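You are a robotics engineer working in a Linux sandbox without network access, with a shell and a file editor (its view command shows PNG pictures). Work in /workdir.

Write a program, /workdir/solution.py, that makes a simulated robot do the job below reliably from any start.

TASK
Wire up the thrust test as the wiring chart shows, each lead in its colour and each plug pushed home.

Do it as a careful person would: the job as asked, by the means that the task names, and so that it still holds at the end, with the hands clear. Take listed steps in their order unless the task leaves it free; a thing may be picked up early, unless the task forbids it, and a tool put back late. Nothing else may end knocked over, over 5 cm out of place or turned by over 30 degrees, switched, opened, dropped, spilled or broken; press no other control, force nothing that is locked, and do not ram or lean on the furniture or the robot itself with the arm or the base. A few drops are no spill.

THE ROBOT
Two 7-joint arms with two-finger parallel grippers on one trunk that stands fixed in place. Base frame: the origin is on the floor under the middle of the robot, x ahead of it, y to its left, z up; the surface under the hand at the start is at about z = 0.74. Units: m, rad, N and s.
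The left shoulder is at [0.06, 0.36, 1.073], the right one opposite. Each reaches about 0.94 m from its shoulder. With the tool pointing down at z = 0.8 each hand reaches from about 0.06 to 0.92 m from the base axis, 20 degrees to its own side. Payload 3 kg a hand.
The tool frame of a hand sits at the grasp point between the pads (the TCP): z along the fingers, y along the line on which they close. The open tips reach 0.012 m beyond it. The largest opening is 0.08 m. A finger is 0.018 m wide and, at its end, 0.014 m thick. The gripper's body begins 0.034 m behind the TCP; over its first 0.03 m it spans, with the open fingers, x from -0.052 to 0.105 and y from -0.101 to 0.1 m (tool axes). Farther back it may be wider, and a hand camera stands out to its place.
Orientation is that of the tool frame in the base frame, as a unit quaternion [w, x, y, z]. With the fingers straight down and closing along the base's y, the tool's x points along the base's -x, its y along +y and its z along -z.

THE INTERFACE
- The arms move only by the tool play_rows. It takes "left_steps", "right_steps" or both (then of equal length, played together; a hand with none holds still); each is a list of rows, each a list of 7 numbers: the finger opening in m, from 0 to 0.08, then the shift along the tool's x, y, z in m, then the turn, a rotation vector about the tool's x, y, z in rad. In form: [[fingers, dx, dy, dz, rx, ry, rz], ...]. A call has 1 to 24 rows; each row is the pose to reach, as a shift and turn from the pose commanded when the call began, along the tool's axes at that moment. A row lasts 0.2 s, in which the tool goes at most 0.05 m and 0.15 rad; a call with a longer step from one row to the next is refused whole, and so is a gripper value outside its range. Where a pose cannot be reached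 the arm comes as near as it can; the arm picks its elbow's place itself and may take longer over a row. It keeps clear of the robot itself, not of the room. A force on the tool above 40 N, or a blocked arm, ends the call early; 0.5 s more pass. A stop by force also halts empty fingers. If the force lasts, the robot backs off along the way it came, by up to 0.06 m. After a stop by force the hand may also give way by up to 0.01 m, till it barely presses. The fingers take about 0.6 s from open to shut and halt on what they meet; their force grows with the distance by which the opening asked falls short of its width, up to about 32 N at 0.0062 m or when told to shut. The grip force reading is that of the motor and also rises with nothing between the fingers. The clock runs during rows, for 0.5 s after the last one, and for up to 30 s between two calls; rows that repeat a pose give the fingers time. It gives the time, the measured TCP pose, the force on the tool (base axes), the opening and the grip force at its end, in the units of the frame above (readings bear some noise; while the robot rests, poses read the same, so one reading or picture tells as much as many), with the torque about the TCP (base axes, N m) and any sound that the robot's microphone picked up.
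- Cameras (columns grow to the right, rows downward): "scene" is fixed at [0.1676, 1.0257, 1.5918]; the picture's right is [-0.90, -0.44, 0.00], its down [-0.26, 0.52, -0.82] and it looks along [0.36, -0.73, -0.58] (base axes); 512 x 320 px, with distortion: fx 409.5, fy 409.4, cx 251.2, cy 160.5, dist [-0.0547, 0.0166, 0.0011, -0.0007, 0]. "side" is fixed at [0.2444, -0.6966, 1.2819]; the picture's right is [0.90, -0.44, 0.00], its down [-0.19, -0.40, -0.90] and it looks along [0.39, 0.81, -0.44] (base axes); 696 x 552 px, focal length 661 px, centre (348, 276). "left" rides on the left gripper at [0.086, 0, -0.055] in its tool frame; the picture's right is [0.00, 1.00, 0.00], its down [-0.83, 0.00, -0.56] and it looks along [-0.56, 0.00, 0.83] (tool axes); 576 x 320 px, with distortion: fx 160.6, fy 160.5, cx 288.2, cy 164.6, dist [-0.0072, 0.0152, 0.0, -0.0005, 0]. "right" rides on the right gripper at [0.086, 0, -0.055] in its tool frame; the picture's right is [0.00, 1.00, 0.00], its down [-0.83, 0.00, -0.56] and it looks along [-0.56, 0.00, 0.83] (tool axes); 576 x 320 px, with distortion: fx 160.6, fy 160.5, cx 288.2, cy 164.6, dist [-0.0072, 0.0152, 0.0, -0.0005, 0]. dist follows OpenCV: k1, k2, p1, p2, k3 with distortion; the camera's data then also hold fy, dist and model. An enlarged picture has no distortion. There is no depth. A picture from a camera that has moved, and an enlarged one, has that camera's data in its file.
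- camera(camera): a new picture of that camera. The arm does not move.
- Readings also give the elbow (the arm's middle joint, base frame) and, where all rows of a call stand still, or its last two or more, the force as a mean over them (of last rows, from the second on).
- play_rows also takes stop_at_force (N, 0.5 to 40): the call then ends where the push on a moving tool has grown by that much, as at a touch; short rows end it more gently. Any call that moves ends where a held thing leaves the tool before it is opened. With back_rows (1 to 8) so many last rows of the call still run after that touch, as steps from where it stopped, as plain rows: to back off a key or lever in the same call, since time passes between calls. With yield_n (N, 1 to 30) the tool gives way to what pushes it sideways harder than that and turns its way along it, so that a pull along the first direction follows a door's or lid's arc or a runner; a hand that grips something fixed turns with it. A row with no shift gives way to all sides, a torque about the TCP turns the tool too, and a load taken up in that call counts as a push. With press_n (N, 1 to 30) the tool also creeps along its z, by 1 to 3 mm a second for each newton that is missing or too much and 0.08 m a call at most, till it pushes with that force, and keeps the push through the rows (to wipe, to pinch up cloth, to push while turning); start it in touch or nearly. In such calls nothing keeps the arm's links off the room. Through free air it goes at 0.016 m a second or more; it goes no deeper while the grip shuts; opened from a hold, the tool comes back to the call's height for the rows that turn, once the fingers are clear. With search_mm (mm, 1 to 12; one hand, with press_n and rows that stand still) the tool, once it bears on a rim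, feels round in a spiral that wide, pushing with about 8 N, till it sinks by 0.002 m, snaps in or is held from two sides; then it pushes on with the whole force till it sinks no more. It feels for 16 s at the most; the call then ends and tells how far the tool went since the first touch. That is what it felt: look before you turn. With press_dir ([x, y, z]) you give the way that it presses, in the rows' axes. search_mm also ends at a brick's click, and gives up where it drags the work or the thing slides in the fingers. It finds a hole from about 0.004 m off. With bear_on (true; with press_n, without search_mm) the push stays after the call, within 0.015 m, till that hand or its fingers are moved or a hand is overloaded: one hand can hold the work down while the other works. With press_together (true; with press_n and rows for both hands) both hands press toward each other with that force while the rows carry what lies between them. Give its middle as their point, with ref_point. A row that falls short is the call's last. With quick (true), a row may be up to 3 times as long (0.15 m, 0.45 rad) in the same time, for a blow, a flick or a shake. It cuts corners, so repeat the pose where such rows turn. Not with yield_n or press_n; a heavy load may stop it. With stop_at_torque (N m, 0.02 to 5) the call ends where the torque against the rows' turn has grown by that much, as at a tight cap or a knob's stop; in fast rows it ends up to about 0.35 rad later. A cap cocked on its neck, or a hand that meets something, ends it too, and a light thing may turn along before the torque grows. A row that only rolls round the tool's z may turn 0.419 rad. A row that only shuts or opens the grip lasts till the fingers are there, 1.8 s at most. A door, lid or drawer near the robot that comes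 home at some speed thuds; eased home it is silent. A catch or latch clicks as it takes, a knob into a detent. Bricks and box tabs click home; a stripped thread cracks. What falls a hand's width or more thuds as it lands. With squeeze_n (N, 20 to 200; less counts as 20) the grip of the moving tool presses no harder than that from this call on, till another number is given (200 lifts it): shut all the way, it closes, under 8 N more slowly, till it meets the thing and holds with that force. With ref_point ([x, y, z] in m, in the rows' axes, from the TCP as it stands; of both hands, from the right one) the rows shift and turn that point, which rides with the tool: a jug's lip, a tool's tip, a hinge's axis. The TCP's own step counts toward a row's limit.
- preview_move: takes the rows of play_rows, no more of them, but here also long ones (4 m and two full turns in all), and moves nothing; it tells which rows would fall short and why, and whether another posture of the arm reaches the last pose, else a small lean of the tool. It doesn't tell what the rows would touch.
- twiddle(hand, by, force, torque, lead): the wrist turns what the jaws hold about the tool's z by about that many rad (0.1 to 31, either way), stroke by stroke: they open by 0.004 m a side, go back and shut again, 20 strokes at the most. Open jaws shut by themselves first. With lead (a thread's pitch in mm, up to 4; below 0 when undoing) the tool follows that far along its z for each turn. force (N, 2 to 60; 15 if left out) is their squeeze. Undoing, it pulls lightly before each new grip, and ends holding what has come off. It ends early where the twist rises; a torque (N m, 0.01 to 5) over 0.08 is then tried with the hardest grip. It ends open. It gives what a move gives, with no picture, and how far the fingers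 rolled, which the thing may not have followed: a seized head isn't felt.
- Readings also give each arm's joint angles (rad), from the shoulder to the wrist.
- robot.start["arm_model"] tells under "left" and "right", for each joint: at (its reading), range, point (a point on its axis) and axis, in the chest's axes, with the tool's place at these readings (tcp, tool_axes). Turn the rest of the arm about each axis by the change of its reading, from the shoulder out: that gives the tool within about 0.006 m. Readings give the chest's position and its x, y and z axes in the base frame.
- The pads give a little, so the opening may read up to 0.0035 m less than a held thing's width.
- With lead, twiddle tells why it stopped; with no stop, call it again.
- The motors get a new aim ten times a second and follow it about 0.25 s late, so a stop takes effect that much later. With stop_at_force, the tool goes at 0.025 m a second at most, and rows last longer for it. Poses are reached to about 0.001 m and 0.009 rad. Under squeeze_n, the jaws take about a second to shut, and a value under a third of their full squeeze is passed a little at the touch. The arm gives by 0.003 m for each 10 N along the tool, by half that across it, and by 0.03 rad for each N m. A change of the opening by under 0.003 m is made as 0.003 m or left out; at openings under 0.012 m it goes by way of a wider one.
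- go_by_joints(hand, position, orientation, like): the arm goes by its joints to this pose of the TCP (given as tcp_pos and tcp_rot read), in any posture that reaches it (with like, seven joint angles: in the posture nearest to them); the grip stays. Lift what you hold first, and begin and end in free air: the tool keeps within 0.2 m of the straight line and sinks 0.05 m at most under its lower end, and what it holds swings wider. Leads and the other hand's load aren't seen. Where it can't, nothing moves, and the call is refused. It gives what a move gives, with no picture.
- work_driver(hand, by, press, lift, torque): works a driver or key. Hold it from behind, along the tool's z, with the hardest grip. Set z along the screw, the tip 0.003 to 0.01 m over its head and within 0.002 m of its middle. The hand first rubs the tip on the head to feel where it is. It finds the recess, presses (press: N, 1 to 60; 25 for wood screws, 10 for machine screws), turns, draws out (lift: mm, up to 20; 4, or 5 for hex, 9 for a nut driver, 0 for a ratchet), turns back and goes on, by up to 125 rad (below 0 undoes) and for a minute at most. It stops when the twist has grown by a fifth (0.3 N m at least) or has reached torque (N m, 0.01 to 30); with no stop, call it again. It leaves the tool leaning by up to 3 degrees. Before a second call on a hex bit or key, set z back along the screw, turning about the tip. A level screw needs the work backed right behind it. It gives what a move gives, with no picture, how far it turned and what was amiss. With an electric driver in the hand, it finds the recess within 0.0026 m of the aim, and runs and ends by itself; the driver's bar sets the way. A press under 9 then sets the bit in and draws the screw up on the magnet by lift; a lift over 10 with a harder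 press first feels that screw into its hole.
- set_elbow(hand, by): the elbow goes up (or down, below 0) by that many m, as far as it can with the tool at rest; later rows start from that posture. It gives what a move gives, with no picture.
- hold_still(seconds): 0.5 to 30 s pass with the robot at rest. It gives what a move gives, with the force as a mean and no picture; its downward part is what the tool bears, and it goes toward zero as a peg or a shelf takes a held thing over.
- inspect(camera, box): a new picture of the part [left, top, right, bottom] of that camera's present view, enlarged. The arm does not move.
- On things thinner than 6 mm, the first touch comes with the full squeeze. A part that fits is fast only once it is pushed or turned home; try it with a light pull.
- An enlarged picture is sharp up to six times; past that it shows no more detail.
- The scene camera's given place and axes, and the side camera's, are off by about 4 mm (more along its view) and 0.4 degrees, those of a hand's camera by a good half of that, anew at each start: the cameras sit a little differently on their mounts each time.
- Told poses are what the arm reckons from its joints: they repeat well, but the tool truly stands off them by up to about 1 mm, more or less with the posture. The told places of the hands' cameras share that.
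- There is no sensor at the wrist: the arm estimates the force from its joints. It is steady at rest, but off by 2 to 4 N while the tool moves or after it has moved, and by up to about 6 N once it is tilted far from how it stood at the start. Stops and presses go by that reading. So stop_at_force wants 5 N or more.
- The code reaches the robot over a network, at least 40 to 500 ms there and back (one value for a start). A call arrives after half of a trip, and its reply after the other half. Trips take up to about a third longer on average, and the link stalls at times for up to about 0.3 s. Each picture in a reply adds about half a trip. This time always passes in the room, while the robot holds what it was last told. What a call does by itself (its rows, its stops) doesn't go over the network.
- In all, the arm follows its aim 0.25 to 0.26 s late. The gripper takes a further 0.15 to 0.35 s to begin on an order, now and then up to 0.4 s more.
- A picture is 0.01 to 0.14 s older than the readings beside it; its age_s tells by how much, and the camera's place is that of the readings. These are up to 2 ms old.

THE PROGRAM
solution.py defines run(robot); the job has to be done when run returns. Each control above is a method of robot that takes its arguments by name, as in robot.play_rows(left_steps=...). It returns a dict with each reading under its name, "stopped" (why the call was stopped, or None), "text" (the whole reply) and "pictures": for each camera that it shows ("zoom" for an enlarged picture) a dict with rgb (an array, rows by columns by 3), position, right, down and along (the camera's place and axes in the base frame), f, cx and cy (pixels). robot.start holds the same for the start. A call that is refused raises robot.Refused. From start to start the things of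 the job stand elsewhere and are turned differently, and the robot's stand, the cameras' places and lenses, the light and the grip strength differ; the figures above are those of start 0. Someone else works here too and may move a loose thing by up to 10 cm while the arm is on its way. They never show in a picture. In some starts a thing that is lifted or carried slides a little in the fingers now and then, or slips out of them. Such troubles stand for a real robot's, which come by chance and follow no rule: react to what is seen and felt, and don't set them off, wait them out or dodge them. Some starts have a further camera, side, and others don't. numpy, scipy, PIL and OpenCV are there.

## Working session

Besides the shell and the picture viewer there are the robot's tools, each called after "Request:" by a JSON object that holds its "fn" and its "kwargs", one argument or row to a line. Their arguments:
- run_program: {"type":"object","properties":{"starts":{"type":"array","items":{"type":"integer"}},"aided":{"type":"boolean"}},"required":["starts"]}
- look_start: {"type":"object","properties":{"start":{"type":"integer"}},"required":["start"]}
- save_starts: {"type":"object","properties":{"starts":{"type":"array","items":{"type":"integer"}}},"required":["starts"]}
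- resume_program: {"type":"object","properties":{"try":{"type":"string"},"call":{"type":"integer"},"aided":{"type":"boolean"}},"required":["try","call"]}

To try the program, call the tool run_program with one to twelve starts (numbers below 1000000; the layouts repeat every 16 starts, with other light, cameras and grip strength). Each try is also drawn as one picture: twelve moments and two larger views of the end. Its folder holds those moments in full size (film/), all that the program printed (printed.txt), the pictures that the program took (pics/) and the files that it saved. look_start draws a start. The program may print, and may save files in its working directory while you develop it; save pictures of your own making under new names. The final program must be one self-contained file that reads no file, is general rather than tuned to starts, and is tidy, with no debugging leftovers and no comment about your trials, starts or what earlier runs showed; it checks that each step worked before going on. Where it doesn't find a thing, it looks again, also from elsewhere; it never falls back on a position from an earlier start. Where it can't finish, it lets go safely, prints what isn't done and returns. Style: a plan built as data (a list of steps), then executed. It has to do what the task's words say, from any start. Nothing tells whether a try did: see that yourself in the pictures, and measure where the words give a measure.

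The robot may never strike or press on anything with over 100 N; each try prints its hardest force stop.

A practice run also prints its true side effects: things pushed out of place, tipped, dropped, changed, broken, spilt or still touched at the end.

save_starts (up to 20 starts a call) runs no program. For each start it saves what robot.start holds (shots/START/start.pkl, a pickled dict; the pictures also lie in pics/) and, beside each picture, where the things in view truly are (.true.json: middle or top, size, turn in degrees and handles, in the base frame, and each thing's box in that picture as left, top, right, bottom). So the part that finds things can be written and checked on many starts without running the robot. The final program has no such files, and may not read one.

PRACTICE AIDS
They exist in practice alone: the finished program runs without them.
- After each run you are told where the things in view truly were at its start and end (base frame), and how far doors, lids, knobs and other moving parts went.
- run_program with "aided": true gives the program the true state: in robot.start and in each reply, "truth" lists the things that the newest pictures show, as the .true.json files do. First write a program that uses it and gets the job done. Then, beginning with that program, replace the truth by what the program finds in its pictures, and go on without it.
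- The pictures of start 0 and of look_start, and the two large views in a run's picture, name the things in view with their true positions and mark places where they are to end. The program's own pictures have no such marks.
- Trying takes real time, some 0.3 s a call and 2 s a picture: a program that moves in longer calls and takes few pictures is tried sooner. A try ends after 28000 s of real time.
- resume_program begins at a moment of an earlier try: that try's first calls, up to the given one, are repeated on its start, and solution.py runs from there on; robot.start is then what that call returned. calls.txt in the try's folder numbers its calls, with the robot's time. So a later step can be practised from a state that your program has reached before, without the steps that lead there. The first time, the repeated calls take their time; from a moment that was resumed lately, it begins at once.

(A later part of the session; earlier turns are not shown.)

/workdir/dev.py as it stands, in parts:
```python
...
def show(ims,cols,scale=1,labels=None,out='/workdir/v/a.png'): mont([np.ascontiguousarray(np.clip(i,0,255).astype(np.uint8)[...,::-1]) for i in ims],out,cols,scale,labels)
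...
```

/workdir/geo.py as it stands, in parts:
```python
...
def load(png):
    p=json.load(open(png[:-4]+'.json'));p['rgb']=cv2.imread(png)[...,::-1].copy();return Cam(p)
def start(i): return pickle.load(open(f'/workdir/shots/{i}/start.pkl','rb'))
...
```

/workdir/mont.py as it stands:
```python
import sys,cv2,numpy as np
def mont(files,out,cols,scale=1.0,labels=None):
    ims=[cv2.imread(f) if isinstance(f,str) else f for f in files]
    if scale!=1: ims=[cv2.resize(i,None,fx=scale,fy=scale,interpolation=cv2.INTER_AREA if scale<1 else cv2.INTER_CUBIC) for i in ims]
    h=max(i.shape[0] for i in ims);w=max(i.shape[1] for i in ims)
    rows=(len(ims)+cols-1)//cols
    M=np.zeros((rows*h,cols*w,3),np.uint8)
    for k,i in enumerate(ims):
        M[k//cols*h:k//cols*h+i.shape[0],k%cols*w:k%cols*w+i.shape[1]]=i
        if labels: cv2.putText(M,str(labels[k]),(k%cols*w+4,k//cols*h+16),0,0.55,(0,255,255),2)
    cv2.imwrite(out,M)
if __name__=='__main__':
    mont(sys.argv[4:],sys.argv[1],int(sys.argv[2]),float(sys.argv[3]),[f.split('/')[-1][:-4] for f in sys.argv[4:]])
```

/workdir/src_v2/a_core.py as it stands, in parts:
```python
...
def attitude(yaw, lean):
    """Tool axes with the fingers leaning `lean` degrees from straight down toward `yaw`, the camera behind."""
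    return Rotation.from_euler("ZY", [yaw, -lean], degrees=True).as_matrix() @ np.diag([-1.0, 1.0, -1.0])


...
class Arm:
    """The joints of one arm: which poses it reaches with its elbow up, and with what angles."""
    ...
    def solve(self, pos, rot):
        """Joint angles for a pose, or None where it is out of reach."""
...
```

View /workdir/runs/013_start2/film.png

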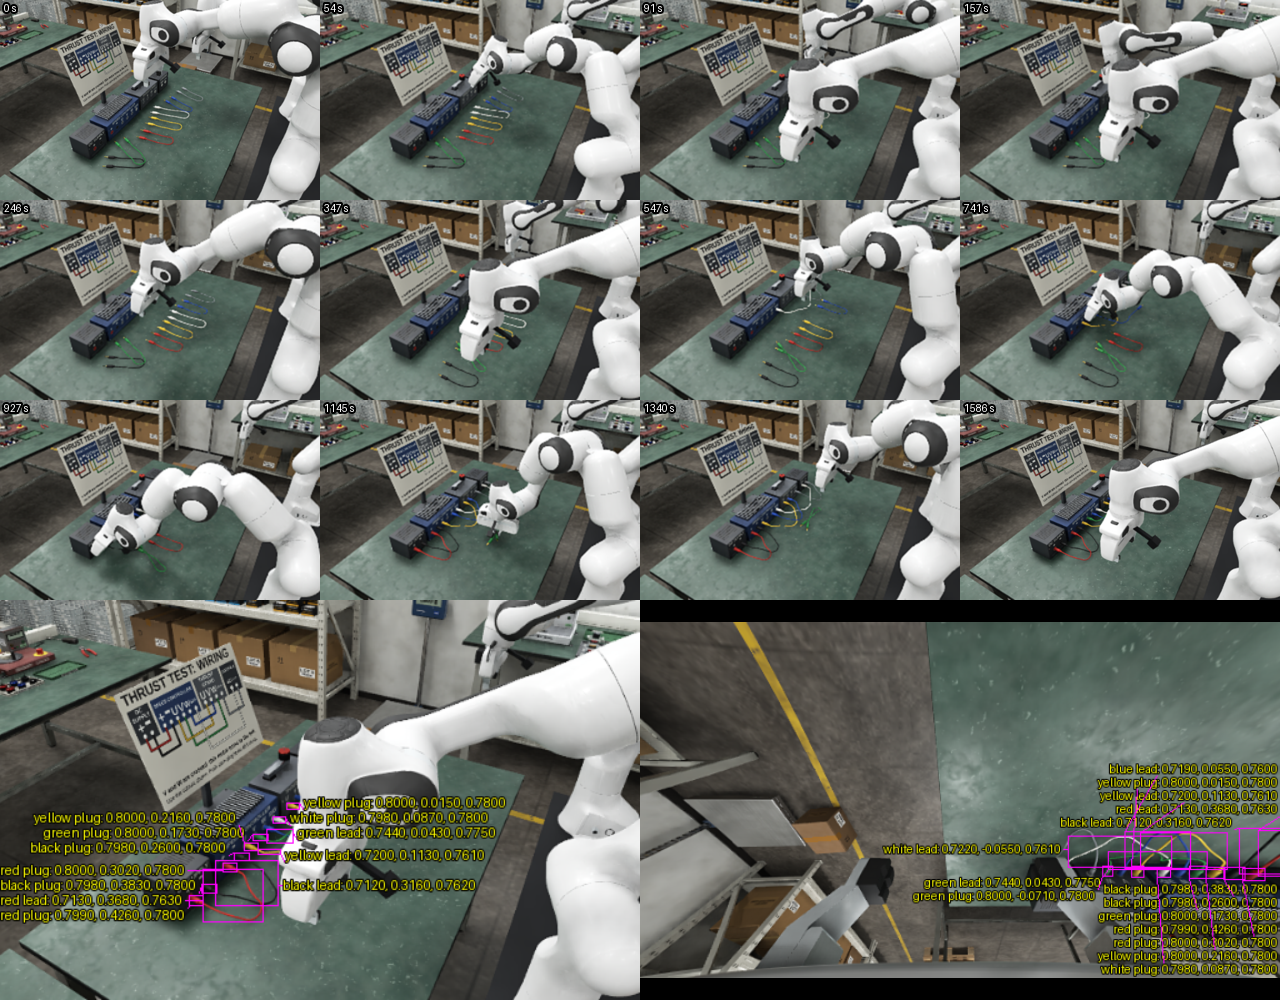

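```bash
cd /workdir; cat > t23.py <<'E'
from dev import *
for d in sys.argv[1:]:
    log,calls,extra=pickle.load(open(d+'/log.pkl','rb'))
    px=0.76 if extra['sockets'][:,0].mean()<0.785 else 0.81
    hist={}
    for l in log:
        for t in l['truth']:
            if t['name'].endswith('plug') and abs(t['centre'][2]-0.78)<0.002 and t['centre'][0]>px-0.03:
                k=int(np.argmin(abs(extra['sockets'][:,1]-t['centre'][1])))
                out=round((px-(0.012 if t['size'][2]>0.054 else 0.010)-t['centre'][0])*1000,1)
                h=hist.setdefault(k,[])
                if out<15 and (not h or abs(h[-1][1]-out)>0.25): h.append((l['n'],out))
    print(d,'snaps',sum('snap' in str(c['reply'].get('heard')) for c in calls),{k:[v for _,v in h] for k,h in sorted(hist.items())}, 'other sounds',[(c['n'],c['reply']['heard']) for c in calls if c['reply'].get('heard') and c['reply']['heard']!='snap'])
    print('    stops',[(c['n'],c['stack'][1:4],c['reply']['stopped'][:90]) for c in calls if c['reply'].get('stopped') and not {'push','enter'}&set(c['stack'])and not ('take' in c['stack'] and 'stop_at_force' in c['args'])])
E
python3 t23.py runs/013_*; python3 - <<'E'
import pickle
log,calls,_=pickle.load(open('/workdir/runs/013_start2/log.pkl','rb'))
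print(log[-1]['truth'][1])
for c in calls:
    if c['n'] in(432,480): print(c['reply']['text'][:900])
E
```

```text
runs/013_start0 snaps 14 {0: [-2.0], 1: [-2.0], 2: [-2.0], 3: [-2.0], 4: [-2.0], 5: [-2.0], 7: [2.0], 8: [3.0, -2.0], 10: [-2.0], 12: [2.0]} other sounds []
    stops []
runs/013_start1 snaps 14 {0: [-2.0], 1: [-2.0], 2: [-2.0], 3: [-2.0], 4: [-2.0], 5: [0.0], 7: [2.0], 8: [-2.0], 10: [-1.0], 12: [2.0]} other sounds []
    stops [(265, ['go', 'lay_down', 'rearrange'], 'stopped in row 2 (left hand): the force on the tool changed by as much as was asked; the c'), (352, ['go', 'lay_down', 'rearrange'], 'stopped in row 2 (left hand): the force on the tool changed by as much as was asked; the c')]
runs/013_start2 snaps 13 {0: [-1.0], 1: [0.0], 2: [-2.0], 3: [0.0], 4: [-2.0], 5: [-2.0], 7: [2.0], 8: [-2.0], 10: [-2.0], 12: [2.0]} other sounds []
    stops []
runs/013_start4 snaps 14 {0: [-1.0], 1: [-2.0], 2: [-2.0], 3: [-2.0], 4: [-2.0], 5: [-2.0], 7: [2.0], 8: [-1.0], 10: [-2.0], 12: [3.0]} other sounds [(342, 'thud'), (672, 'thud')]
    stops []
runs/013_start6 snaps 14 {0: [-2.0], 1: [-2.0], 2: [-2.0], 3: [-2.0], 4: [-2.0], 5: [-2.0], 7: [6.0, 2.0], 8: [2.0, -2.0], 10: [-1.0], 12: [2.0]} other sounds []
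    stops [(331, ['set_fingers', 'take', 'rearrange'], 'stopped in row 1 (left hand): the force on the tool passed its limit at 40 N (the readings'), (603, ['go', 'lay_down', 'rearrange'], 'stopped in row 2 (left hand): the force on the tool changed by as much as was asked; the c')]
runs/013_start7 snaps 13 {0: [-1.0], 1: [-2.0], 2: [-2.0], 3: [2.0, -2.0], 4: [-2.0], 5: [-2.0], 7: [2.0], 8: [2.0, -2.0], 10: [-2.0], 12: [2.0]} other sounds []
    stops []
runs/013_start8 snaps 13 {0: [-2.0], 1: [-2.0], 2: [-1.0], 3: [-2.0], 4: [-2.0], 5: [-2.0], 7: [6.0, 2.0], 8: [0.0], 10: [-1.0], 12: [2.0]} other sounds []
    stops []
runs/013_start9 snaps 14 {0: [-2.0], 1: [-2.0], 2: [-2.0], 3: [-2.0], 4: [-2.0], 5: [-2.0], 7: [2.0], 8: [-2.0], 10: [-2.0], 12: [2.0]} other sounds []
    stops []
{'name': 'black plug', 'centre': [0.798, 0.383, 0.78], 'size': [0.013, 0.013, 0.056], 'yaw': -90.0, 'tilt': 91, 'foot_top_z': [0.771, 0.789]}
clock: 842.5
left_tcp_pos: [0.7919, 0.26, 0.7885]
left_tcp_rot: [0.166, 0.0, 0.986, 0.0]
left_ft_force: [-21.0, 1.7, 5.2]
left_wrist_torque: [-0.13, 0.19, 0.15]
left_grip_width: 0.0115
left_finger_force: 31.0
left_joint angles: [0.201, 0.867, -0.07, 1.637, -0.005, 0.309, 0.171]
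left_elbow: [0.3502, 0.3072, 1.214]
right_tcp_pos: [0.4196, -0.5, 1.0503]
right_tcp_rot: [-0.001, -0.002, 1.0, -0.001]
right_ft_force: [-1.6, 1.9, 0.9]
right_wrist_torque: [-0.27, -0.11, -0.09]
right_grip_width: 0.0798
right_finger_force: 0.0
right_joint angles: [-0.368, -0.473, -0.002, 2.604, -0.003, 1.011, -0.37]
right_elbow: [-0.0059, -0.3349, 1.3921]
left joints allow a turn about the tool's z of: [4.363, -2.443]
chest position: [-0.0004, -0.0001, 1.0729]
chest axes: [[1.0, 0.0, 0.0006], [0.0, 1.0, 0.0], [-0.0006, 0.0, 1.0]]
clock: 949.0
left_tcp_pos: [0.7963, 0.3836, 0.7822]
left_tcp_rot: [0.224, -0.001, 0.975, -0.001]
left_ft_force: [0.4, 0.4, -1.7]
left_wrist_torque: [-0.19, -0.01, 0.08]
left_grip_width: 0.0122
left_finger_force: 30.8
left_joint angles: [-0.15, 0.878, 0.099, 1.707, -0.276, 0.112, 0.166]
left_elbow: [0.3539, 0.396, 1.2121]
right_tcp_pos: [0.42, -0.4995, 1.0498]
right_tcp_rot: [-0.001, -0.002, 1.0, -0.001]
right_ft_force: [0.4, 2.2, 1.3]
right_wrist_torque: [-0.34, 0.04, 0.06]
right_grip_width: 0.0798
right_finger_force: 0.1
right_joint angles: [-0.367, -0.473, -0.003, 2.606, -0.005, 1.009, -0.37]
right_elbow: [-0.006, -0.335, 1.3919]
left joints allow a turn about the tool's z of: [4.363, -2.793]
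chest position: [-0.0003, 0.0, 1.0729]
chest axes: [[1.0, -0.0001, -0.0001], [0.0001, 1.0, -0.0001], [0.0001, 0.0001, 1.0]]
heard: snap
stops so far: 1, the hardest at 43 N
stopped in row 9 (left 
```

```bash
cd /workdir; sed -i 's/(0.012 if t\[.size.\]\[2\]>0.054 else 0.010)/(0.010 if t["size"][2]>0.054 else 0.012)/' t23.py; for s in 7 8; do grep -B5 -A1 " seat " runs/013_start$s/notes.txt | head -9 | cut -c1-120; grep " seat " runs/013_start$s/notes.txt | awk '{printf "%s %s %s; ",$4,$6,$8}'; echo; done; grep -h "   push" runs/013_*/notes.txt | grep snap | sed 's/\[/ /g;s/\]/ /g' | awk '{printf "%s/%s%s ",$4,$5,($NF=="True"?"!":"")}'
```

```text
[206 373s] grey -> 11: gap 0.166 left -0.270 yaw 70 z 0.747 clutter 0.0
[216 397s]    lean 22.8 hold [-15.3   0.   15.5] fingers 6.4
[219 408s]    touch 6.7 [-2. -0. -2.] 
[220 411s]    push 4.7 [-2.  1. -1.]  True
[221 414s]    push -0.4 [-25.  -2.   0.]  False
[228 424s]    seat pale out 2.1 share 0.91 [0.91, 0.91, 0.34, 0.25, 0.06]
[234 432s] white -> 7: gap 0.168 left -0.080 yaw -2 z 0.749 clutter 0.0
--
[295 567s]    lean 22.7 hold [-15.2   0.   15.4] fingers 6.0
pale 2.1 0.91; yellow 5.0 0.78; black 3.2 0.94; black 3.0 1.00; red 1.5 0.94; black -0.6 0.94; red -0.5 0.94; black -0.9 0.94; yellow 0.4 0.72; green 0.5 0.75; blue 0.5 0.84; pale 0.3 0.97; yellow 0.9 0.66; blue 0.2 0.66; green 0.6 0.47; pale 2.0 0.84; pale 0.7 0.69; pale 1.1 0.91; 
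[322 560s]    lean 21.8 hold [-15.6   0.   15.7] fingers 7.2
[325 570s]    touch 13.0 [ 1. -0.  2.] 
[326 581s]    search [ 4.5  0.7 -0.7] [-0. -0.  2.]  True
[327 583s]    push 3.9 [-1.  2.  4.]  True
[328 586s]    push 1.5 [-27.   7.   7.]  False
[335 596s]    seat pale out 3.4 share 0.97 [0.97, 0.97, 0.84, 0.12, 0.03]
[341 608s]    push 4.8 [ 1. -0.  5.]  True
[342 612s]    push -1.3 [-24.   3.   8.]  False
[349 621s]    seat pale out 3.7 share 1.00 [0.97, 1.0, 0.84, 0.25, 0.12]
pale 3.4 0.97; pale 3.7 1.00; pale 3.8 0.94; yellow 2.4 0.62; red -1.3 0.94; black -1.9 0.81; red 0.3 0.94; black -0.6 0.78; yellow 0.2 0.69; green 0.1 0.84; blue -0.5 0.75; pale -0.2 0.94; yellow 2.1 0.62; blue 1.0 0.75; green 1.9 0.50; pale 0.2 0.81; pale 0.9 0.81; pale 0.2 0.97; 
-1.7/-21. 1.0/-14. -4.1/-26. 1.4/-12. -1.0/-22. -1.0/-23. -1.6/-19. 0.3/-24. -0.9/-24. -2.5/-32. 1.7/-12. 0.2/-26. -2.8/-31. 0.4/-11. -1.2/-22. 0.2/-26. -2.9/-32. 2.6/-14. 0.9/-24. 0.7/-11. 1.0/-26. 1.0/-14. 1.5/-15. -0.3/-40. 0.9/-13. 4.9/-2.! 0.3/-9. -4.9/-25. -3.4/-32. -4.1/-28. -6.6/-31. 0.8/-11. -0.0/-21. -5.6/-28. -5.8/0.! 1.9/-13. -0.8/-22. -2.1/-32. -3.5/-29. 1.4/-10. -0.9/-34. 1.1/-32. 1.3/-13. 0.6/-7. 0.9/-12. 2.0/-14. 1.9/-14. -1.1/-36. 1.5/-12. 0.6/-9. -0.2/-27. 1.6/-12. 0.7/-20. -2.1/-37. -0.6/-38. 1.4/-16. 3.0/-34. 0.2/-11. 1.1/-28. -1.3/-3.! -3.0/-32. 2.6/-27. -1.8/-29. 0.6/-27. 1.8/-16. 0.7/-12. 2.4/-32. -7.4/-24. -0.7/-24. 1.0/-31. 0.3/-28. -0.7/-22. -0.2/-22. 1.8/-14. 1.2/-30. 0.9/-28. 2.9/-15. 1.5/-12. -0.6/-27. 1.6/-13. -3.1/-28. 0.6/-18. -1.7/-22. 2.6/-19. 1.4/-13. -0.6/-22. 1.9/-14. 1.1/-13. -1.1/-19. -4.4/-28. 0.8/-8. 1.8/-16. 0.4/-23. 1.6/-28. 1.2/-12. 1.4/-27. 1.4/-12. 0.9/-10. 1.6/-32. 0.7/-29. 2.1/-29. 0.9/-30. 1.5/-17. 1.3/-11. -0.2/-20. 1.0/-10. 0.7/-12. 
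```

```bash
cd /workdir; sed -n '/^\[349 /,/^\[4[0-9][0-9] .*blue/p' runs/013_start8/notes.txt | cut -c1-110 | head -24;  sed -n '/^\[295 /,/^\[5[0-9][0-9] .*red/p' runs/013_start7/notes.txt | grep -E "push|seat|->" | cut -c1-110 | head -40; grep -B3 -A3 " seat " runs/013_start[06]/notes.txt | grep -B3 -A3 -E "out [2-9]" | cut -c16-110 | head -40
```

```text
[349 621s]    seat pale out 3.7 share 1.00 [0.97, 1.0, 0.84, 0.25, 0.12]
[355 634s]    push 6.8 [-1.  2.  6.]  True
[356 637s]    push 2.5 [-33.   6.   6.]  False
[363 646s]    seat pale out 3.8 share 0.94 [0.91, 0.94, 0.62, 0.22, 0.06]
[369 659s]    push 5.9 [ 1. -0.  6.]  True
[370 663s]    push -1.7 [-22.   5.   6.] snap False
[379 674s] white -> 12: gap 0.168 left -0.179 yaw -65 z 0.748 clutter 18.0
[379 674s]    rearrange behind 0.017 clutter 8 cost 0.16 by [ 0.058  0.004 -0.008] turn 65 -> gap 0.100 left -
[399 714s] white -> 12: gap 0.103 left -0.171 yaw -43 z 0.747 clutter 0.0
[409 737s]    lean 22.4 hold [-15.1   0.   15.7] fingers 6.6
[412 747s]    touch 7.9 [-2. -0.  1.] 
[413 750s]    push 2.6 [-19.   0.   7.] snap False
[422 761s] yellow -> 8: gap 0.164 left -0.026 yaw -1 z 0.744 clutter 0.0
[432 777s]    lean 23.3 hold [-15.4   0.   15.5] fingers 7.9
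[435 786s]    touch 12.0 [-1.  1.  2.] 
[436 789s]    search [ 6.  -1.4 -1.3] [-2.  0.  1.]  True
[437 792s]    push 5.0 [-6. -2.  2.]  True
[438 795s]    push -0.6 [-25.  -6.   6.]  False
[445 804s]    seat yellow out 2.4 share 0.62 [0.62, 0.62, 0.31, 0.16, 0.12]
[451 810s] yellow -> 4: gap 0.175 left 0.050 yaw 73 z 0.744 clutter 6.75
[451 810s]    rearrange behind 0.017 clutter 7 cost 0.09 by [ 0.062  0.072 -0.004] turn -73 -> gap 0.100 left 
[471 848s] yellow -> 4: gap 0.098 left 0.114 yaw 47 z 0.745 clutter 0.0
[481 869s]    lean 22.7 hold [-15.3   0.   14.8] fingers 6.7
[484 879s]    touch 6.3 [ 1. -1.  3.] 
[300 589s]    push 6.4 [-1.  2. -0.]  True
[301 593s]    push 0.1 [-24.  10.   5.]  False
[308 603s]    seat yellow out 5.0 share 0.78 [0.41, 0.69, 0.78, 0.19, 0.09]
[314 617s]    push 7.6 [ 0. -0. -0.]  True
[315 621s]    push 0.3 [-28.   5.   4.] snap False
[324 635s] yellow -> 4: gap 0.162 left 0.030 yaw 68 z 0.745 clutter 0.0
[324 635s]    rearrange behind 0.017 clutter 0 cost 0.00 by [ 0.052  0.106 -0.005] turn -69 -> gap 0.100 left 
[343 672s] yellow -> 4: gap 0.097 left 0.129 yaw 49 z 0.745 clutter 0.0
[358 722s]    push 5.4 [ 1.  0. -1.]  True
[359 726s]    push -0.7 [-22.   2.   5.] snap False
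[368 739s] blue -> 6: gap 0.175 left -0.196 yaw -7 z 0.746 clutter 0.0
[383 780s]    push 5.2 [ 1. -2. -0.]  True
[384 784s]    push -0.2 [-22.  -0.   1.] snap False
[393 796s] blue -> 9: gap 0.174 left -0.193 yaw -98 z 0.747 clutter 0.0
[407 835s]    push 1.8 [-14.   5.   3.] snap False
[416 848s] black -> 3: gap 0.182 left 0.265 yaw -12 z 0.746 clutter 153.0
[416 848s]    rearrange behind 0.050 clutter 0 cost 0.76 by [-0.051  0.04  -0.003] turn -21 -> gap 0.240 left 
[431 874s] black -> 3: gap 0.240 left 0.284 yaw -38 z 0.746 clutter 0.0
[446 915s]    push 7.7 [-0. -0. -0.]  True
[447 919s]    push 1.1 [-29.   1.   7.]  False
[454 928s]    seat black out 3.2 share 0.94 [0.88, 0.94, 0.5, 0.19, 0.09]
[460 943s]    push 5.4 [-1.  0.  1.]  True
[461 946s]    push 1.8 [-31.   2.   9.]  False
[468 956s]    seat black out 3.0 share 1.00 [0.97, 1.0, 0.56, 0.22, 0.12]
[474 970s]    push 5.6 [-2.  0. -0.]  True
[475 973s]    push 1.2 [-30.  -1.   5.] snap False
[484 986s] black -> 1: gap 0.160 left 0.321 yaw 53 z 0.746 clutter 0.0
[499 1029s]    push 5.0 [ 0. -1. -2.]  True
[500 1033s]    push 0.9 [-28.   1.   3.] snap False
[509 1046s] red -> 0: gap 0.164 left 0.149 yaw 2 z 0.746 clutter 0.0
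/notes.txt-[178 316s]    search [ 5.6 -0.3 -1.2] [-9. -1. 10.]  False
/notes.txt-[179 318s]    push 2.8 [-26.  -2.  14.]  False
/notes.txt-[180 322s]    push -6.7 [-29.  -4.   6.]  False
/notes.txt:[187 331s]    seat pale out 3.7 share 0.88 [0.84, 0.88, 0.53, 0.12, 0.09]
/notes.txt-[193 344s]    push 6.0 [ 1. -0.  0.]  True
/notes.txt-[194 348s]    push -1.7 [-21.  -2.   3.] snap False
/notes.txt-[203 360s]    pale [1.08 0.59] 0.91

/notes.txt-[327 616s]    search [ 5.5  0.4 -0. ] [-2.  3.  3.]  True
/notes.txt-[328 618s]    push 5.3 [-2.  3.  2.]  True
/notes.txt-[329 622s]    push -0.7 [-21.   9.   5.]  False
/notes.txt:[336 632s]    seat yellow out 4.5 share 0.56 [0.56, 0.56, 0.5, 0.22, 0.19]
/notes.txt-[342 645s]    push 7.9 [-2.  1.  0.]  True
/notes.txt-[343 648s]    push -1.0 [-22.   4.   3.] snap False
/notes.txt-[352 660s] yellow -> 4: gap 0.166 left 0.021 yaw 70 z 0.744 clutter 0.0

/notes.txt:[651 1243s]    seat pale out 0.2 share 0.75 [0.75, 0.66, 0.22, 0.16, 0.09]
/notes.txt:[655 1247s]    seat yellow out 0.6 share 0.53 [0.5, 0.53, 0.31, 0.09, 0.03]
/notes.txt:[660 1258s]    seat blue out 0.2 share 0.62 [0.62, 0.62, 0.28, 0.16, 0.12]
/notes.txt:[664 1262s]    seat green out 2.2 share 0.41 [0.34, 0.41, 0.19, 0.19, 0.06]
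/notes.txt:[668 1267s]    seat green out 2.6 share 0.50 [0.41, 0.5, 0.28, 0.19, 0.09]
/notes.txt:[672 1270s]    seat pale out 0.2 share 0.78 [0.75, 0.78, 0.19, 0.12, 0.12]
/notes.txt:[676 1273s]    seat pale out -0.2 share 0.56 [0.56, 0.53, 0.28, 0.09, 0.09]
/notes.txt:[680 1277s]    seat pale out -0.5 share 0.72 [0.72, 0.56, 0.28, 0.16, 0.16]

/notes.txt-[282 495s]    touch 10.0 [ 2. -1.  0.] 
/notes.txt-[283 498s]    push 7.1 [-2. -0.  2.]  True
/notes.txt-[284 502s]    push 4.1 [-36.   4.   8.]  False
/notes.txt:[291 510s]    seat pale out 3.8 share 0.78 [0.78, 0.72, 0.75, 0.22, 0.06]
/notes.txt-[297 524s]    push 1.4 [-16.   2.   4.] snap False
/notes.txt-[306 535s] white -> 12: gap 0.172 left -0.153 yaw -72 z 0.750 clutter 6.75
/notes.txt-[306 535s]    rearrange behind 0.017 clutter 7 cost 0.16 by [-0.06   0.007 -0.01 ] t

/notes.txt-[388 673s]    search [ 8.4  0.7 -2.6] [-0.  0.  1.]  True
/notes.txt-[389 675s]    push 7.6 [-1. -0.  2.]  True
/notes.txt-[390 679s]    push 4.6 [-0. -1.  2.]  True
/notes.txt:[397 688s]    seat yellow out 4.6 share 0.62 [0.56, 0.59, 0.62, 0.22, 0.03]
/notes.txt-[403 701s]    push 6.9 [-3. -3.  1.]  True
/notes.txt-[404 704s]    push 3.0 [-34.   2.   7.] snap False
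/notes.txt-[413 716s] yellow -> 4: gap 0.168 left 0.026 yaw 56 z 0.745 clutter 72.0
```

```bash
cd /workdir; f(){ awk -v a=$2 -v b=$3 '{n=substr($1,2)+0} n>=a&&n<=b' runs/013_start$1/notes.txt | grep -v -E "lean|touch|search|pale \[" | cut -c1-150; echo; }; f 0 480 570; f 1 440 500; f 2 540 760 | grep -v seat; f 6 300 366; f 6 640 760
```

```text
[487 940s] black -> 1: gap 0.115 left 0.296 yaw 39 z 0.747 clutter 0.0
[501 975s]    push 2.3 [-15.  -0.   5.]  False
[502 978s]    push -2.5 [-32.   2.   9.] snap False
[511 990s] red -> 0: gap 0.165 left 0.123 yaw -9 z 0.746 clutter 67.5
[511 990s]    rearrange behind 0.017 clutter 55 cost 0.68 by [ 0.005  0.175 -0.006] turn 9 -> gap 0.160 left 0.301 yaw 0
[518 1002s] Setback: the hand met something on its way down to the red lead.
[525 1010s] red -> 0: gap 0.165 left 0.123 yaw -9 z 0.746 clutter 49.5
[525 1010s]    rearrange behind 0.017 clutter 27 cost 0.65 by [ 0.065  0.205 -0.006] turn 9 -> gap 0.100 left 0.331 yaw 0
[532 1022s] Setback: the hand met something on its way down to the red lead.
[539 1028s] red -> 0: gap 0.165 left 0.123 yaw -9 z 0.746 clutter 49.5
[539 1028s]    rearrange behind 0.017 clutter 41 cost 1.51 by [ 0.035  0.176 -0.006] turn 9 -> gap 0.130 left 0.301 yaw 0
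[546 1040s] Setback: the hand met something on its way down to the red lead.
[553 1048s] red -> 0: gap 0.165 left 0.123 yaw -9 z 0.746 clutter 49.5
[553 1048s]    rearrange behind 0.017 clutter 17 cost 0.82 by [-0.025  0.205 -0.006] turn 9 -> gap 0.190 left 0.331 yaw 0
[560 1064s] Setback: the hand met something on its way down to the red lead.
[567 1076s] green -> 10: gap 0.157 left 0.168 yaw 30 z 0.745 clutter 0.0

[449 757s]    push 3.2 [ 2.  4. -2.]  True
[450 760s]    push 1.0 [-26.   2.   6.] snap False
[459 772s] black -> 3: gap 0.124 left 0.224 yaw -30 z 0.747 clutter 60.75
[459 772s]    rearrange behind 0.017 clutter 12 cost 0.20 by [ 0.022  0.036 -0.007] turn 30 -> gap 0.100 left 0.269 yaw -0
[466 782s] Setback: the hand met something on its way down to the black lead.
[473 789s] black -> 3: gap 0.125 left 0.219 yaw -36 z 0.747 clutter 114.75
[473 789s]    rearrange behind 0.017 clutter 32 cost 0.92 by [ 0.022  0.025 -0.007] turn 36 -> gap 0.100 left 0.254 yaw -0
[480 799s] Setback: the hand met something on its way down to the black lead.
[487 806s] black -> 3: gap 0.125 left 0.218 yaw -38 z 0.747 clutter 123.75
[487 806s]    rearrange behind 0.162 clutter 0 cost 1.16 by [ 0.083  0.046 -0.004] turn -36 -> gap 0.125 left 0.264 yaw -73

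[551 1079s] green -> 10: gap 0.226 left 0.163 yaw 25 z 0.747 clutter 83.25
[551 1079s]    rearrange behind 0.017 clutter 31 cost 0.42 by [ 0.004 -0.218 -0.007] turn -25 -> gap 0.220 left -0.062 yaw 0
[558 1094s] Setback: the hand met something on its way down to the green lead.
[565 1103s] green -> 10: gap 0.227 left 0.163 yaw 25 z 0.748 clutter 85.5
[565 1103s]    rearrange behind 0.017 clutter 33 cost 0.84 by [ 0.02  -0.218 -0.008] turn -25 -> gap 0.205 left -0.062 yaw 0
[572 1117s] Setback: the hand met something on its way down to the green lead.
[579 1128s] green -> 10: gap 0.226 left 0.163 yaw 26 z 0.747 clutter 96.75
[579 1128s]    rearrange behind 0.066 clutter 0 cost 1.05 by [ 0.017 -0.094 -0.004] turn 61 -> gap 0.265 left 0.107 yaw 87
[594 1157s] green -> 10: gap 0.290 left 0.084 yaw 117 z 0.747 clutter 256.5
[594 1157s]    rearrange behind 0.050 clutter 0 cost 0.98 by [ 0.095 -0.089 -0.005] turn 24 -> gap 0.212 left -0.017 yaw 141
[609 1186s] green -> 5: gap 0.198 left 0.013 yaw 109 z 0.746 clutter 128.25
[609 1186s] green -> 10: gap 0.169 left 0.001 yaw 83 z 0.746 clutter 258.75
[609 1186s]    rearrange behind 0.074 clutter 0 cost 0.84 by [-0.049 -0.082 -0.004] turn -39 -> gap 0.197 left -0.069 yaw 70
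[613 1199s] Setback: the fingers closed to 5.5 mm at the green lead.
[622 1210s] green -> 5: gap 0.201 left 0.012 yaw 111 z 0.747 clutter 112.5
[622 1210s] green -> 10: gap 0.170 left 0.001 yaw 85 z 0.746 clutter 247.5
[622 1210s]    rearrange behind 0.054 clutter 0 cost 0.68 by [-0.077 -0.056 -0.003] turn -45 -> gap 0.210 left -0.074 yaw 40
[626 1223s] Setback: the fingers closed to 5.7 mm at the green lead.
[688 1290s] green -> 5: gap 0.202 left 0.011 yaw 112 z 0.746 clutter 99.0
[688 1290s] green -> 10: gap 0.170 left 0.000 yaw 86 z 0.745 clutter 227.25
[688 1290s]    rearrange behind 0.017 clutter 67 cost 0.80 by [ 0.018  0.083 -0.006] turn -112 -> gap 0.160 left 0.078 yaw 0
[695 1304s] Setback: the hand met something on its way down to the green lead.
[703 1316s] green -> 5: gap 0.201 left 0.012 yaw 112 z 0.747 clutter 105.75
[703 1316s] green -> 10: gap 0.170 left 0.001 yaw 86 z 0.745 clutter 249.75
[703 1316s]    rearrange behind 0.054 clutter 0 cost 0.68 by [-0.078 -0.054 -0.003] turn -45 -> gap 0.212 left -0.072 yaw 41
[707 1329s] Setback: the fingers closed to 5.7 mm at the green lead.
[716 1342s] green -> 5: gap 0.200 left 0.012 yaw 110 z 0.746 clutter 69.75
[716 1342s] green -> 10: gap 0.165 left 0.000 yaw 80 z 0.746 clutter 216.0
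[716 1342s]    rearrange behind 0.074 clutter 0 cost 0.88 by [-0.105 -0.076 -0.003] turn -65 -> gap 0.228 left -0.081 yaw 45
[731 1374s] green -> 10: gap 0.223 left -0.117 yaw 15 z 0.746 clutter 58.5
[731 1374s] green -> 5: gap 0.238 left -0.073 yaw 58 z 0.746 clutter 0.0
[731 1374s]    rearrange behind 0.017 clutter 14 cost 0.50 by [ 0.047 -0.046 -0.006] turn -15 -> gap 0.175 left -0.167 yaw 0
[738 1385s] Setback: the hand met something on its way down to the green lead.
[745 1394s] green -> 10: gap 0.223 left -0.117 yaw 15 z 0.747 clutter 56.25
[745 1394s] green -> 5: gap 0.238 left -0.073 yaw 56 z 0.747 clutter 0.0
[745 1394s]    rearrange behind 0.017 clutter 0 cost 0.00 by [ 0.055  0.165 -0.007] turn -56 -> gap 0.175 left 0.078 yaw 0

[306 535s] white -> 12: gap 0.172 left -0.153 yaw -72 z 0.750 clutter 6.75
[306 535s]    rearrange behind 0.017 clutter 7 cost 0.16 by [-0.06   0.007 -0.01 ] turn 72 -> gap 0.220 left -0.130 yaw 0
[314 549s] Setback: the fingers closed to 0.0 mm at the white lead.
[323 561s] white -> 12: gap 0.171 left -0.153 yaw -74 z 0.750 clutter 6.75
[323 561s]    rearrange behind 0.017 clutter 7 cost 0.24 by [-0.061  0.007 -0.01 ] turn 74 -> gap 0.220 left -0.130 yaw 0
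[331 575s] Setback: the fingers closed to 0.0 mm at the white lead.
[340 586s] white -> 12: gap 0.171 left -0.153 yaw -74 z 0.749 clutter 6.75
[340 586s]    rearrange behind 0.017 clutter 7 cost 0.33 by [-0.062  0.007 -0.009] turn 74 -> gap 0.220 left -0.130 yaw 0
[348 601s] Setback: the fingers closed to 0.0 mm at the white lead.
[357 613s] white -> 12: gap 0.171 left -0.154 yaw -73 z 0.749 clutter 9.0
[357 613s]    rearrange behind 0.017 clutter 7 cost 0.42 by [-0.061  0.008 -0.01 ] turn 73 -> gap 0.220 left -0.130 yaw 0
[365 628s] Setback: the fingers closed to 0.0 mm at the white lead.

[652 1214s]    push 1.8 [-16.  -2.   4.] snap False
[662 1228s] green -> 5: gap 0.193 left 0.106 yaw 97 z 0.746 clutter 0.0
[662 1228s]    rearrange behind 0.017 clutter 0 cost 0.05 by [-0.046 -0.071 -0.006] turn -97 -> gap 0.220 left 0.018 yaw 0
[681 1263s] green -> 5: gap 0.222 left 0.029 yaw 42 z 0.745 clutter 0.0
[681 1263s]    rearrange behind 0.017 clutter 0 cost 0.04 by [-0.003 -0.015 -0.005] turn -42 -> gap 0.220 left 0.003 yaw 0
[700 1304s] green -> 5: gap 0.221 left 0.013 yaw 36 z 0.745 clutter 0.0
[700 1304s]    rearrange behind 0.017 clutter 0 cost 0.04 by [-0.002  0.    -0.005] turn -36 -> gap 0.220 left 0.003 yaw 0
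[719 1342s] green -> 5: gap 0.221 left 0.013 yaw 36 z 0.745 clutter 0.0
[719 1342s]    rearrange behind 0.017 clutter 0 cost 0.04 by [-0.002  0.    -0.005] turn -36 -> gap 0.220 left 0.003 yaw 0
[738 1377s] green -> 5: gap 0.221 left 0.012 yaw 33 z 0.745 clutter 0.0
[738 1377s]    rearrange behind 0.017 clutter 0 cost 0.04 by [-0.002  0.    -0.005] turn -33 -> gap 0.220 left 0.003 yaw 0
[751 1407s] Setback: the green lead is not plugged in yet.
[757 1412s] green -> 5: gap 0.220 left 0.011 yaw 35 z 0.746 clutter 0.0
[757 1412s]    rearrange behind 0.017 clutter 0 cost 0.04 by [-0.003  0.001 -0.006] turn -35 -> gap 0.220 left 0.003 yaw 0
```

```bash
cd /workdir; cat > t24.py <<'E'
# run call ... : the middle survey picture before that call, and the last picture before it
from dev import *
ims=[];lab=[];cache={}
for a in sys.argv[1:]:
    d,n=a.split(':');n=int(n)
    if d not in cache: cache={d:pickle.load(open('runs/'+d+'/log.pkl','rb'))[0]}
    log=cache[d]
    L=[l for l in log if 'survey' in l['stack']][1::3]
    l=[l for l in L if l['n']<=n][-1];ims.append(l['pic']['rgb'][::-1,::-1]);lab.append('%s %d'%(d,l['n']))
    l=[l for l in log if l['n']<=n][-1];ims.append(l['pic']['rgb'][::-1,::-1]);lab.append('%d %s'%(l['n'],l['stack'][2]))
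show(ims,4,0.8,lab)
E
python3 t24.py 013_start0:518 013_start1:466 013_start2:558 013_start2:613 013_start2:695 013_start6:314 013_start6:700 013_start6:900
```

```text
(no output)
```

View /workdir/v/a.png

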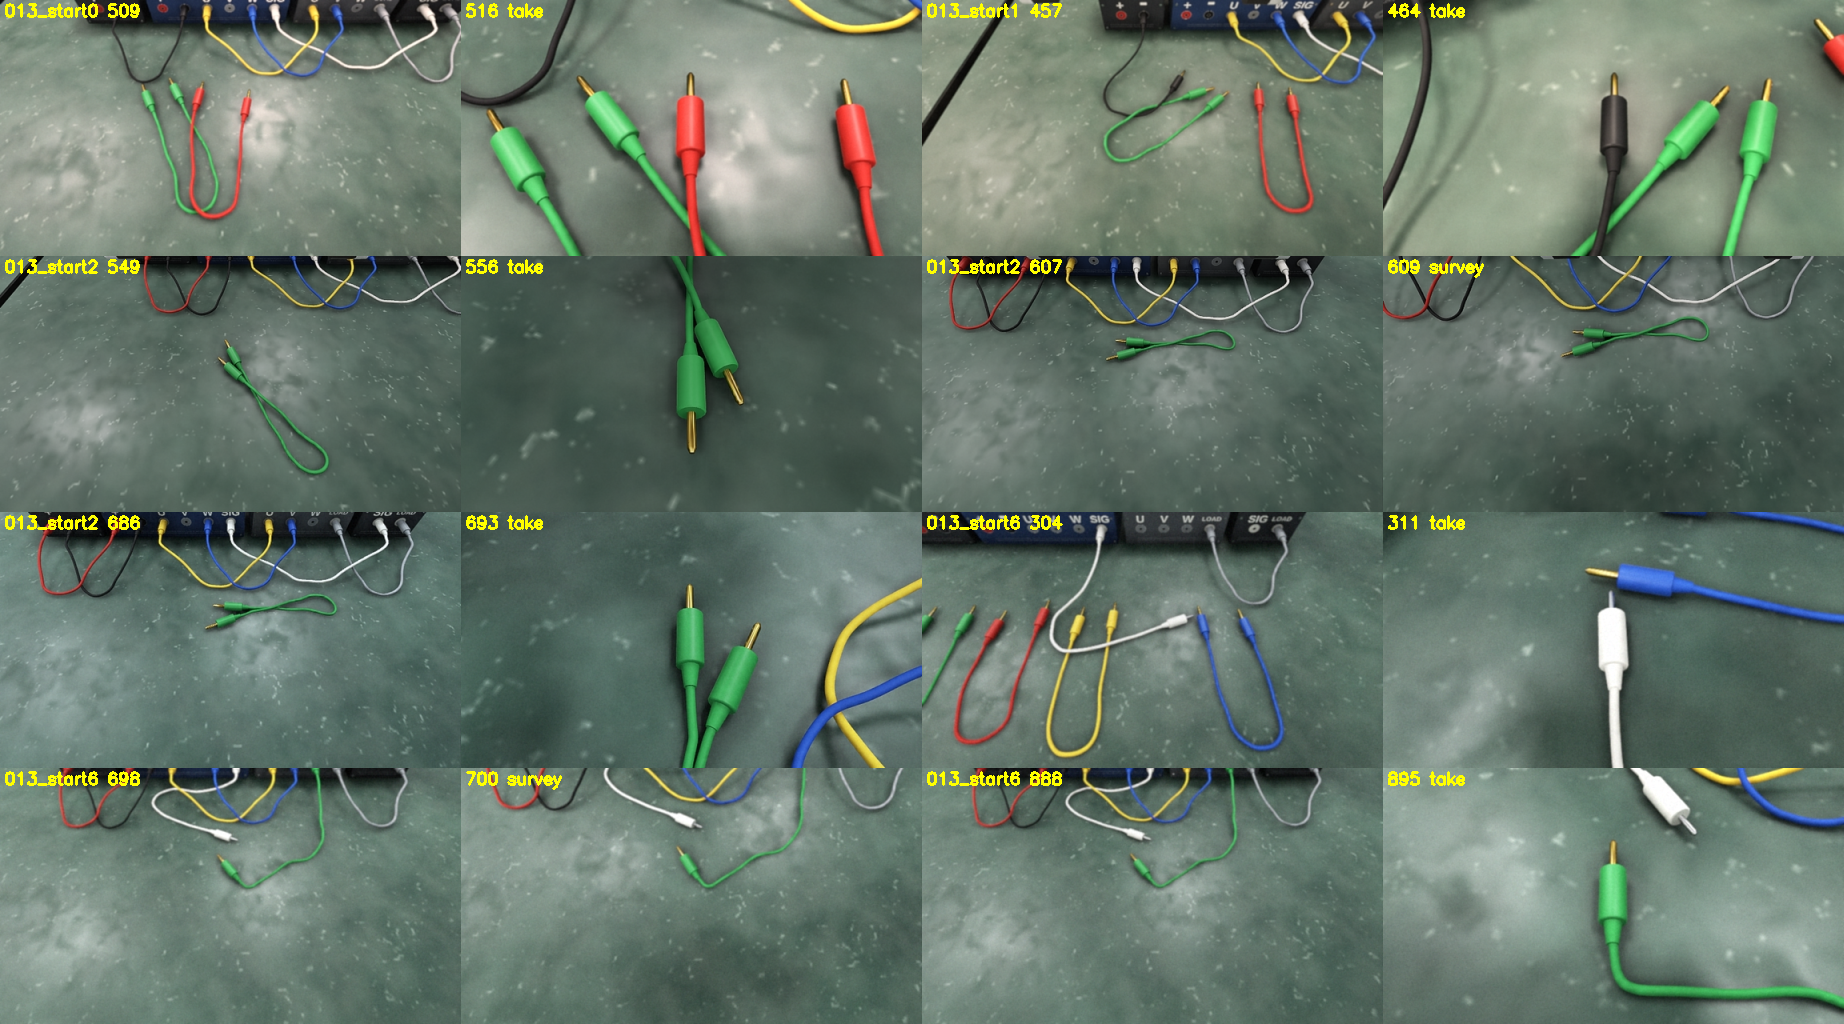

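```bash
cd /workdir; cat > t25.py <<'E'
from dev import *
import glob
st=pickle.load(open('shots/6/start.pkl','rb')) if glob.glob('shots/6/start.pkl') else pickle.load(open(sorted(glob.glob('shots/*/start.pkl'))[0],'rb'))
A=Arm(st,'left')
for x in (0.45,0.52,0.58,0.65):
  for y in (-0.1,0.0,0.1,0.25,0.4):
    print(x,y,end='  ')
    for lean in (22,0):
        ok=[yaw for yaw in range(-240,121,10) if A.solve(np.array([x,y,0.755]),attitude(yaw,lean)) is not None]
        print('lean',lean,''.join('#' if v in ok else '|' if v==0 else '.' for v in range(-240,121,10)),end='  ')
    print()
log,calls,_=pickle.load(open('runs/013_start6/log.pkl','rb'))
print({t['name']:t['size'] for t in log[20]['truth'] if 'plug' in t['name']})
print([t for t in [l for l in log if l['n']==311][0]['truth'] if t['name']=='white plug'])
for c in calls:
    if c['n'] in (312,313,314,330,331): r=c['reply'];print(c['n'],r['left_tcp_pos'],r['left_ft_force'],r['left_grip_width'],r['stopped'])
W=[]
for d in glob.glob('runs/013_*'):
    log,calls,_=pickle.load(open(d+'/log.pkl','rb'))
    for c in calls:
        if c['stack'][1:4]==['set_fingers','take','rearrange'] and c['args'].get('squeeze_n')==200:
            s='left' if 'left_steps' in c['args'] else 'right';r=c['reply'];W.append((round(r[s+'_grip_width']*1000,1),round((r[s+'_tcp_pos'][2]-0.752)*1000,1),round(r[s+'_ft_force'][2])))
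print(sorted(W))
E
python3 t25.py
```

```text
0.45 -0.1  lean 22 ####################..#####..........  lean 0 ###############################......  
0.45 0.0  lean 22 ########################|............  lean 0 ################################.....  
0.45 0.1  lean 22 #########################............  lean 0 .################################....  
0.45 0.25  lean 22 #####################...|#...........  lean 0 ..################################...  
0.45 0.4  lean 22 ######################..|............  lean 0 .....################################  
0.52 -0.1  lean 22 ############################.........  lean 0 ################################.....  
0.52 0.0  lean 22 #####################..####..........  lean 0 ################################.....  
0.52 0.1  lean 22 #########################............  lean 0 .################################....  
0.52 0.25  lean 22 ##########################...........  lean 0 ...################################..  
0.52 0.4  lean 22 ..#########################..........  lean 0 ....#################################  
0.58 -0.1  lean 22 #############################........  lean 0 ################################.....  
0.58 0.0  lean 22 #####################.#######........  lean 0 #################################....  
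0.58 0.1  lean 22 #######################.####.........  lean 0 .################################....  
0.58 0.25  lean 22 .##########################..........  lean 0 ...################################..  
0.58 0.4  lean 22 ..##########################.........  lean 0 ....#################################  
0.65 -0.1  lean 22 ........######################.......  lean 0 ################################.....  
0.65 0.0  lean 22 ##############################.......  lean 0 .################################....  
0.65 0.1  lean 22 ##############################.......  lean 0 ..################################...  
0.65 0.25  lean 22 .#######################|######......  lean 0 ...################################..  
0.65 0.4  lean 22 ...######################.######.....  lean 0 ....################################.  
{'black plug': [0.013, 0.013, 0.056], 'green plug': [0.013, 0.013, 0.056], 'red plug': [0.013, 0.013, 0.056], 'yellow plug': [0.013, 0.013, 0.056], 'white plug': [0.013, 0.013, 0.052]}
[{'name': 'white plug', 'centre': [0.748, 0.087, 0.78], 'size': [0.013, 0.013, 0.052], 'yaw': -90.0, 'tilt': 91, 'foot_top_z': [0.772, 0.788]}, {'name': 'white plug', 'centre': [0.585, -0.046, 0.747], 'size': [0.013, 0.013, 0.052], 'yaw': -160.0, 'tilt': 90, 'foot_top_z': [0.74, 0.753]}]
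312 [0.582, -0.0357, 0.8068] [-0.1, 0.0, 1.3] 0.0228 None
313 [0.5822, -0.0361, 0.7618] [1.7, 0.3, -0.4] 0.0228 None
314 [0.5829, -0.0364, 0.7648] [1.5, 1.4, 5.4] 0.0 None
330 [0.5842, -0.0366, 0.7613] [2.6, -0.3, 1.3] 0.0233 None
331 [0.5847, -0.0368, 0.7648] [0.3, 1.6, 5.1] 0.0 stopped in row 1 (left hand): the force on the tool passed its limit at 40 N (the readings are from after the stop); the commanded pose is now the measured one
[(0.0, 12.6, 6), (0.0, 12.8, 5), (0.0, 12.8, 5), (0.0, 12.8, 7), (10.9, 8.8, 1), (11.2, 5.1, 0), (11.3, 3.7, 1), (11.3, 3.7, 1), (11.3, 3.8, 1), (11.3, 3.9, 0), (11.3, 3.9, 1), (11.3, 4.0, 0), (11.3, 4.0, 1), (11.3, 4.0, 2), (11.3, 4.1, 2), (11.3, 4.1, 2), (11.3, 4.2, 2), (11.3, 4.2, 2), (11.3, 4.2, 2), (11.3, 4.3, 1), (11.3, 4.3, 1), (11.3, 4.4, 2), (11.3, 4.5, 2), (11.3, 4.6, 0), (11.3, 4.6, 1), (11.3, 4.7, 1), (11.3, 4.7, 2), (11.3, 4.7, 2), (11.3, 4.8, 2), (11.3, 5.6, 2), (11.3, 6.9, 0), (11.4, 3.7, 0), (11.4, 3.9, 1), (11.4, 4.3, 0), (11.4, 4.6, 2), (11.4, 4.6, 2), (11.4, 4.8, 1), (11.4, 4.8, 1), (11.4, 4.8, 1), (11.4, 5.0, 1), (11.4, 5.8, 0), (11.5, 3.8, 0), (11.5, 4.0, 1), (11.5, 4.1, -1), (11.5, 4.2, 0), (11.5, 4.4, 0), (11.5, 4.5, 0), (11.5, 4.5, 2), (11.5, 4.6, 1), (11.5, 4.8, 2), (11.5, 4.8, 3), (11.5, 5.5, 1), (11.5, 6.0, 1), (11.6, 3.7, 0), (11.6, 4.3, 0), (11.6, 4.3, 1), (11.6, 4.8, 0), (11.6, 4.8, 0), (11.6, 4.8, 0), (11.6, 4.9, -1), (11.6, 7.0, 3), (11.6, 7.2, -1), (11.7, 3.9, 3), (11.7, 4.0, 3), (11.7, 4.6, 2), (11.7, 4.7, 2), (11.7, 4.9, 1), (11.7, 4.9, 2), (11.7, 5.0, 1), (11.7, 5.0, 1), (11.7, 5.1, 2), (11.7, 5.6, 1), (11.9, 5.3, 2)]
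```

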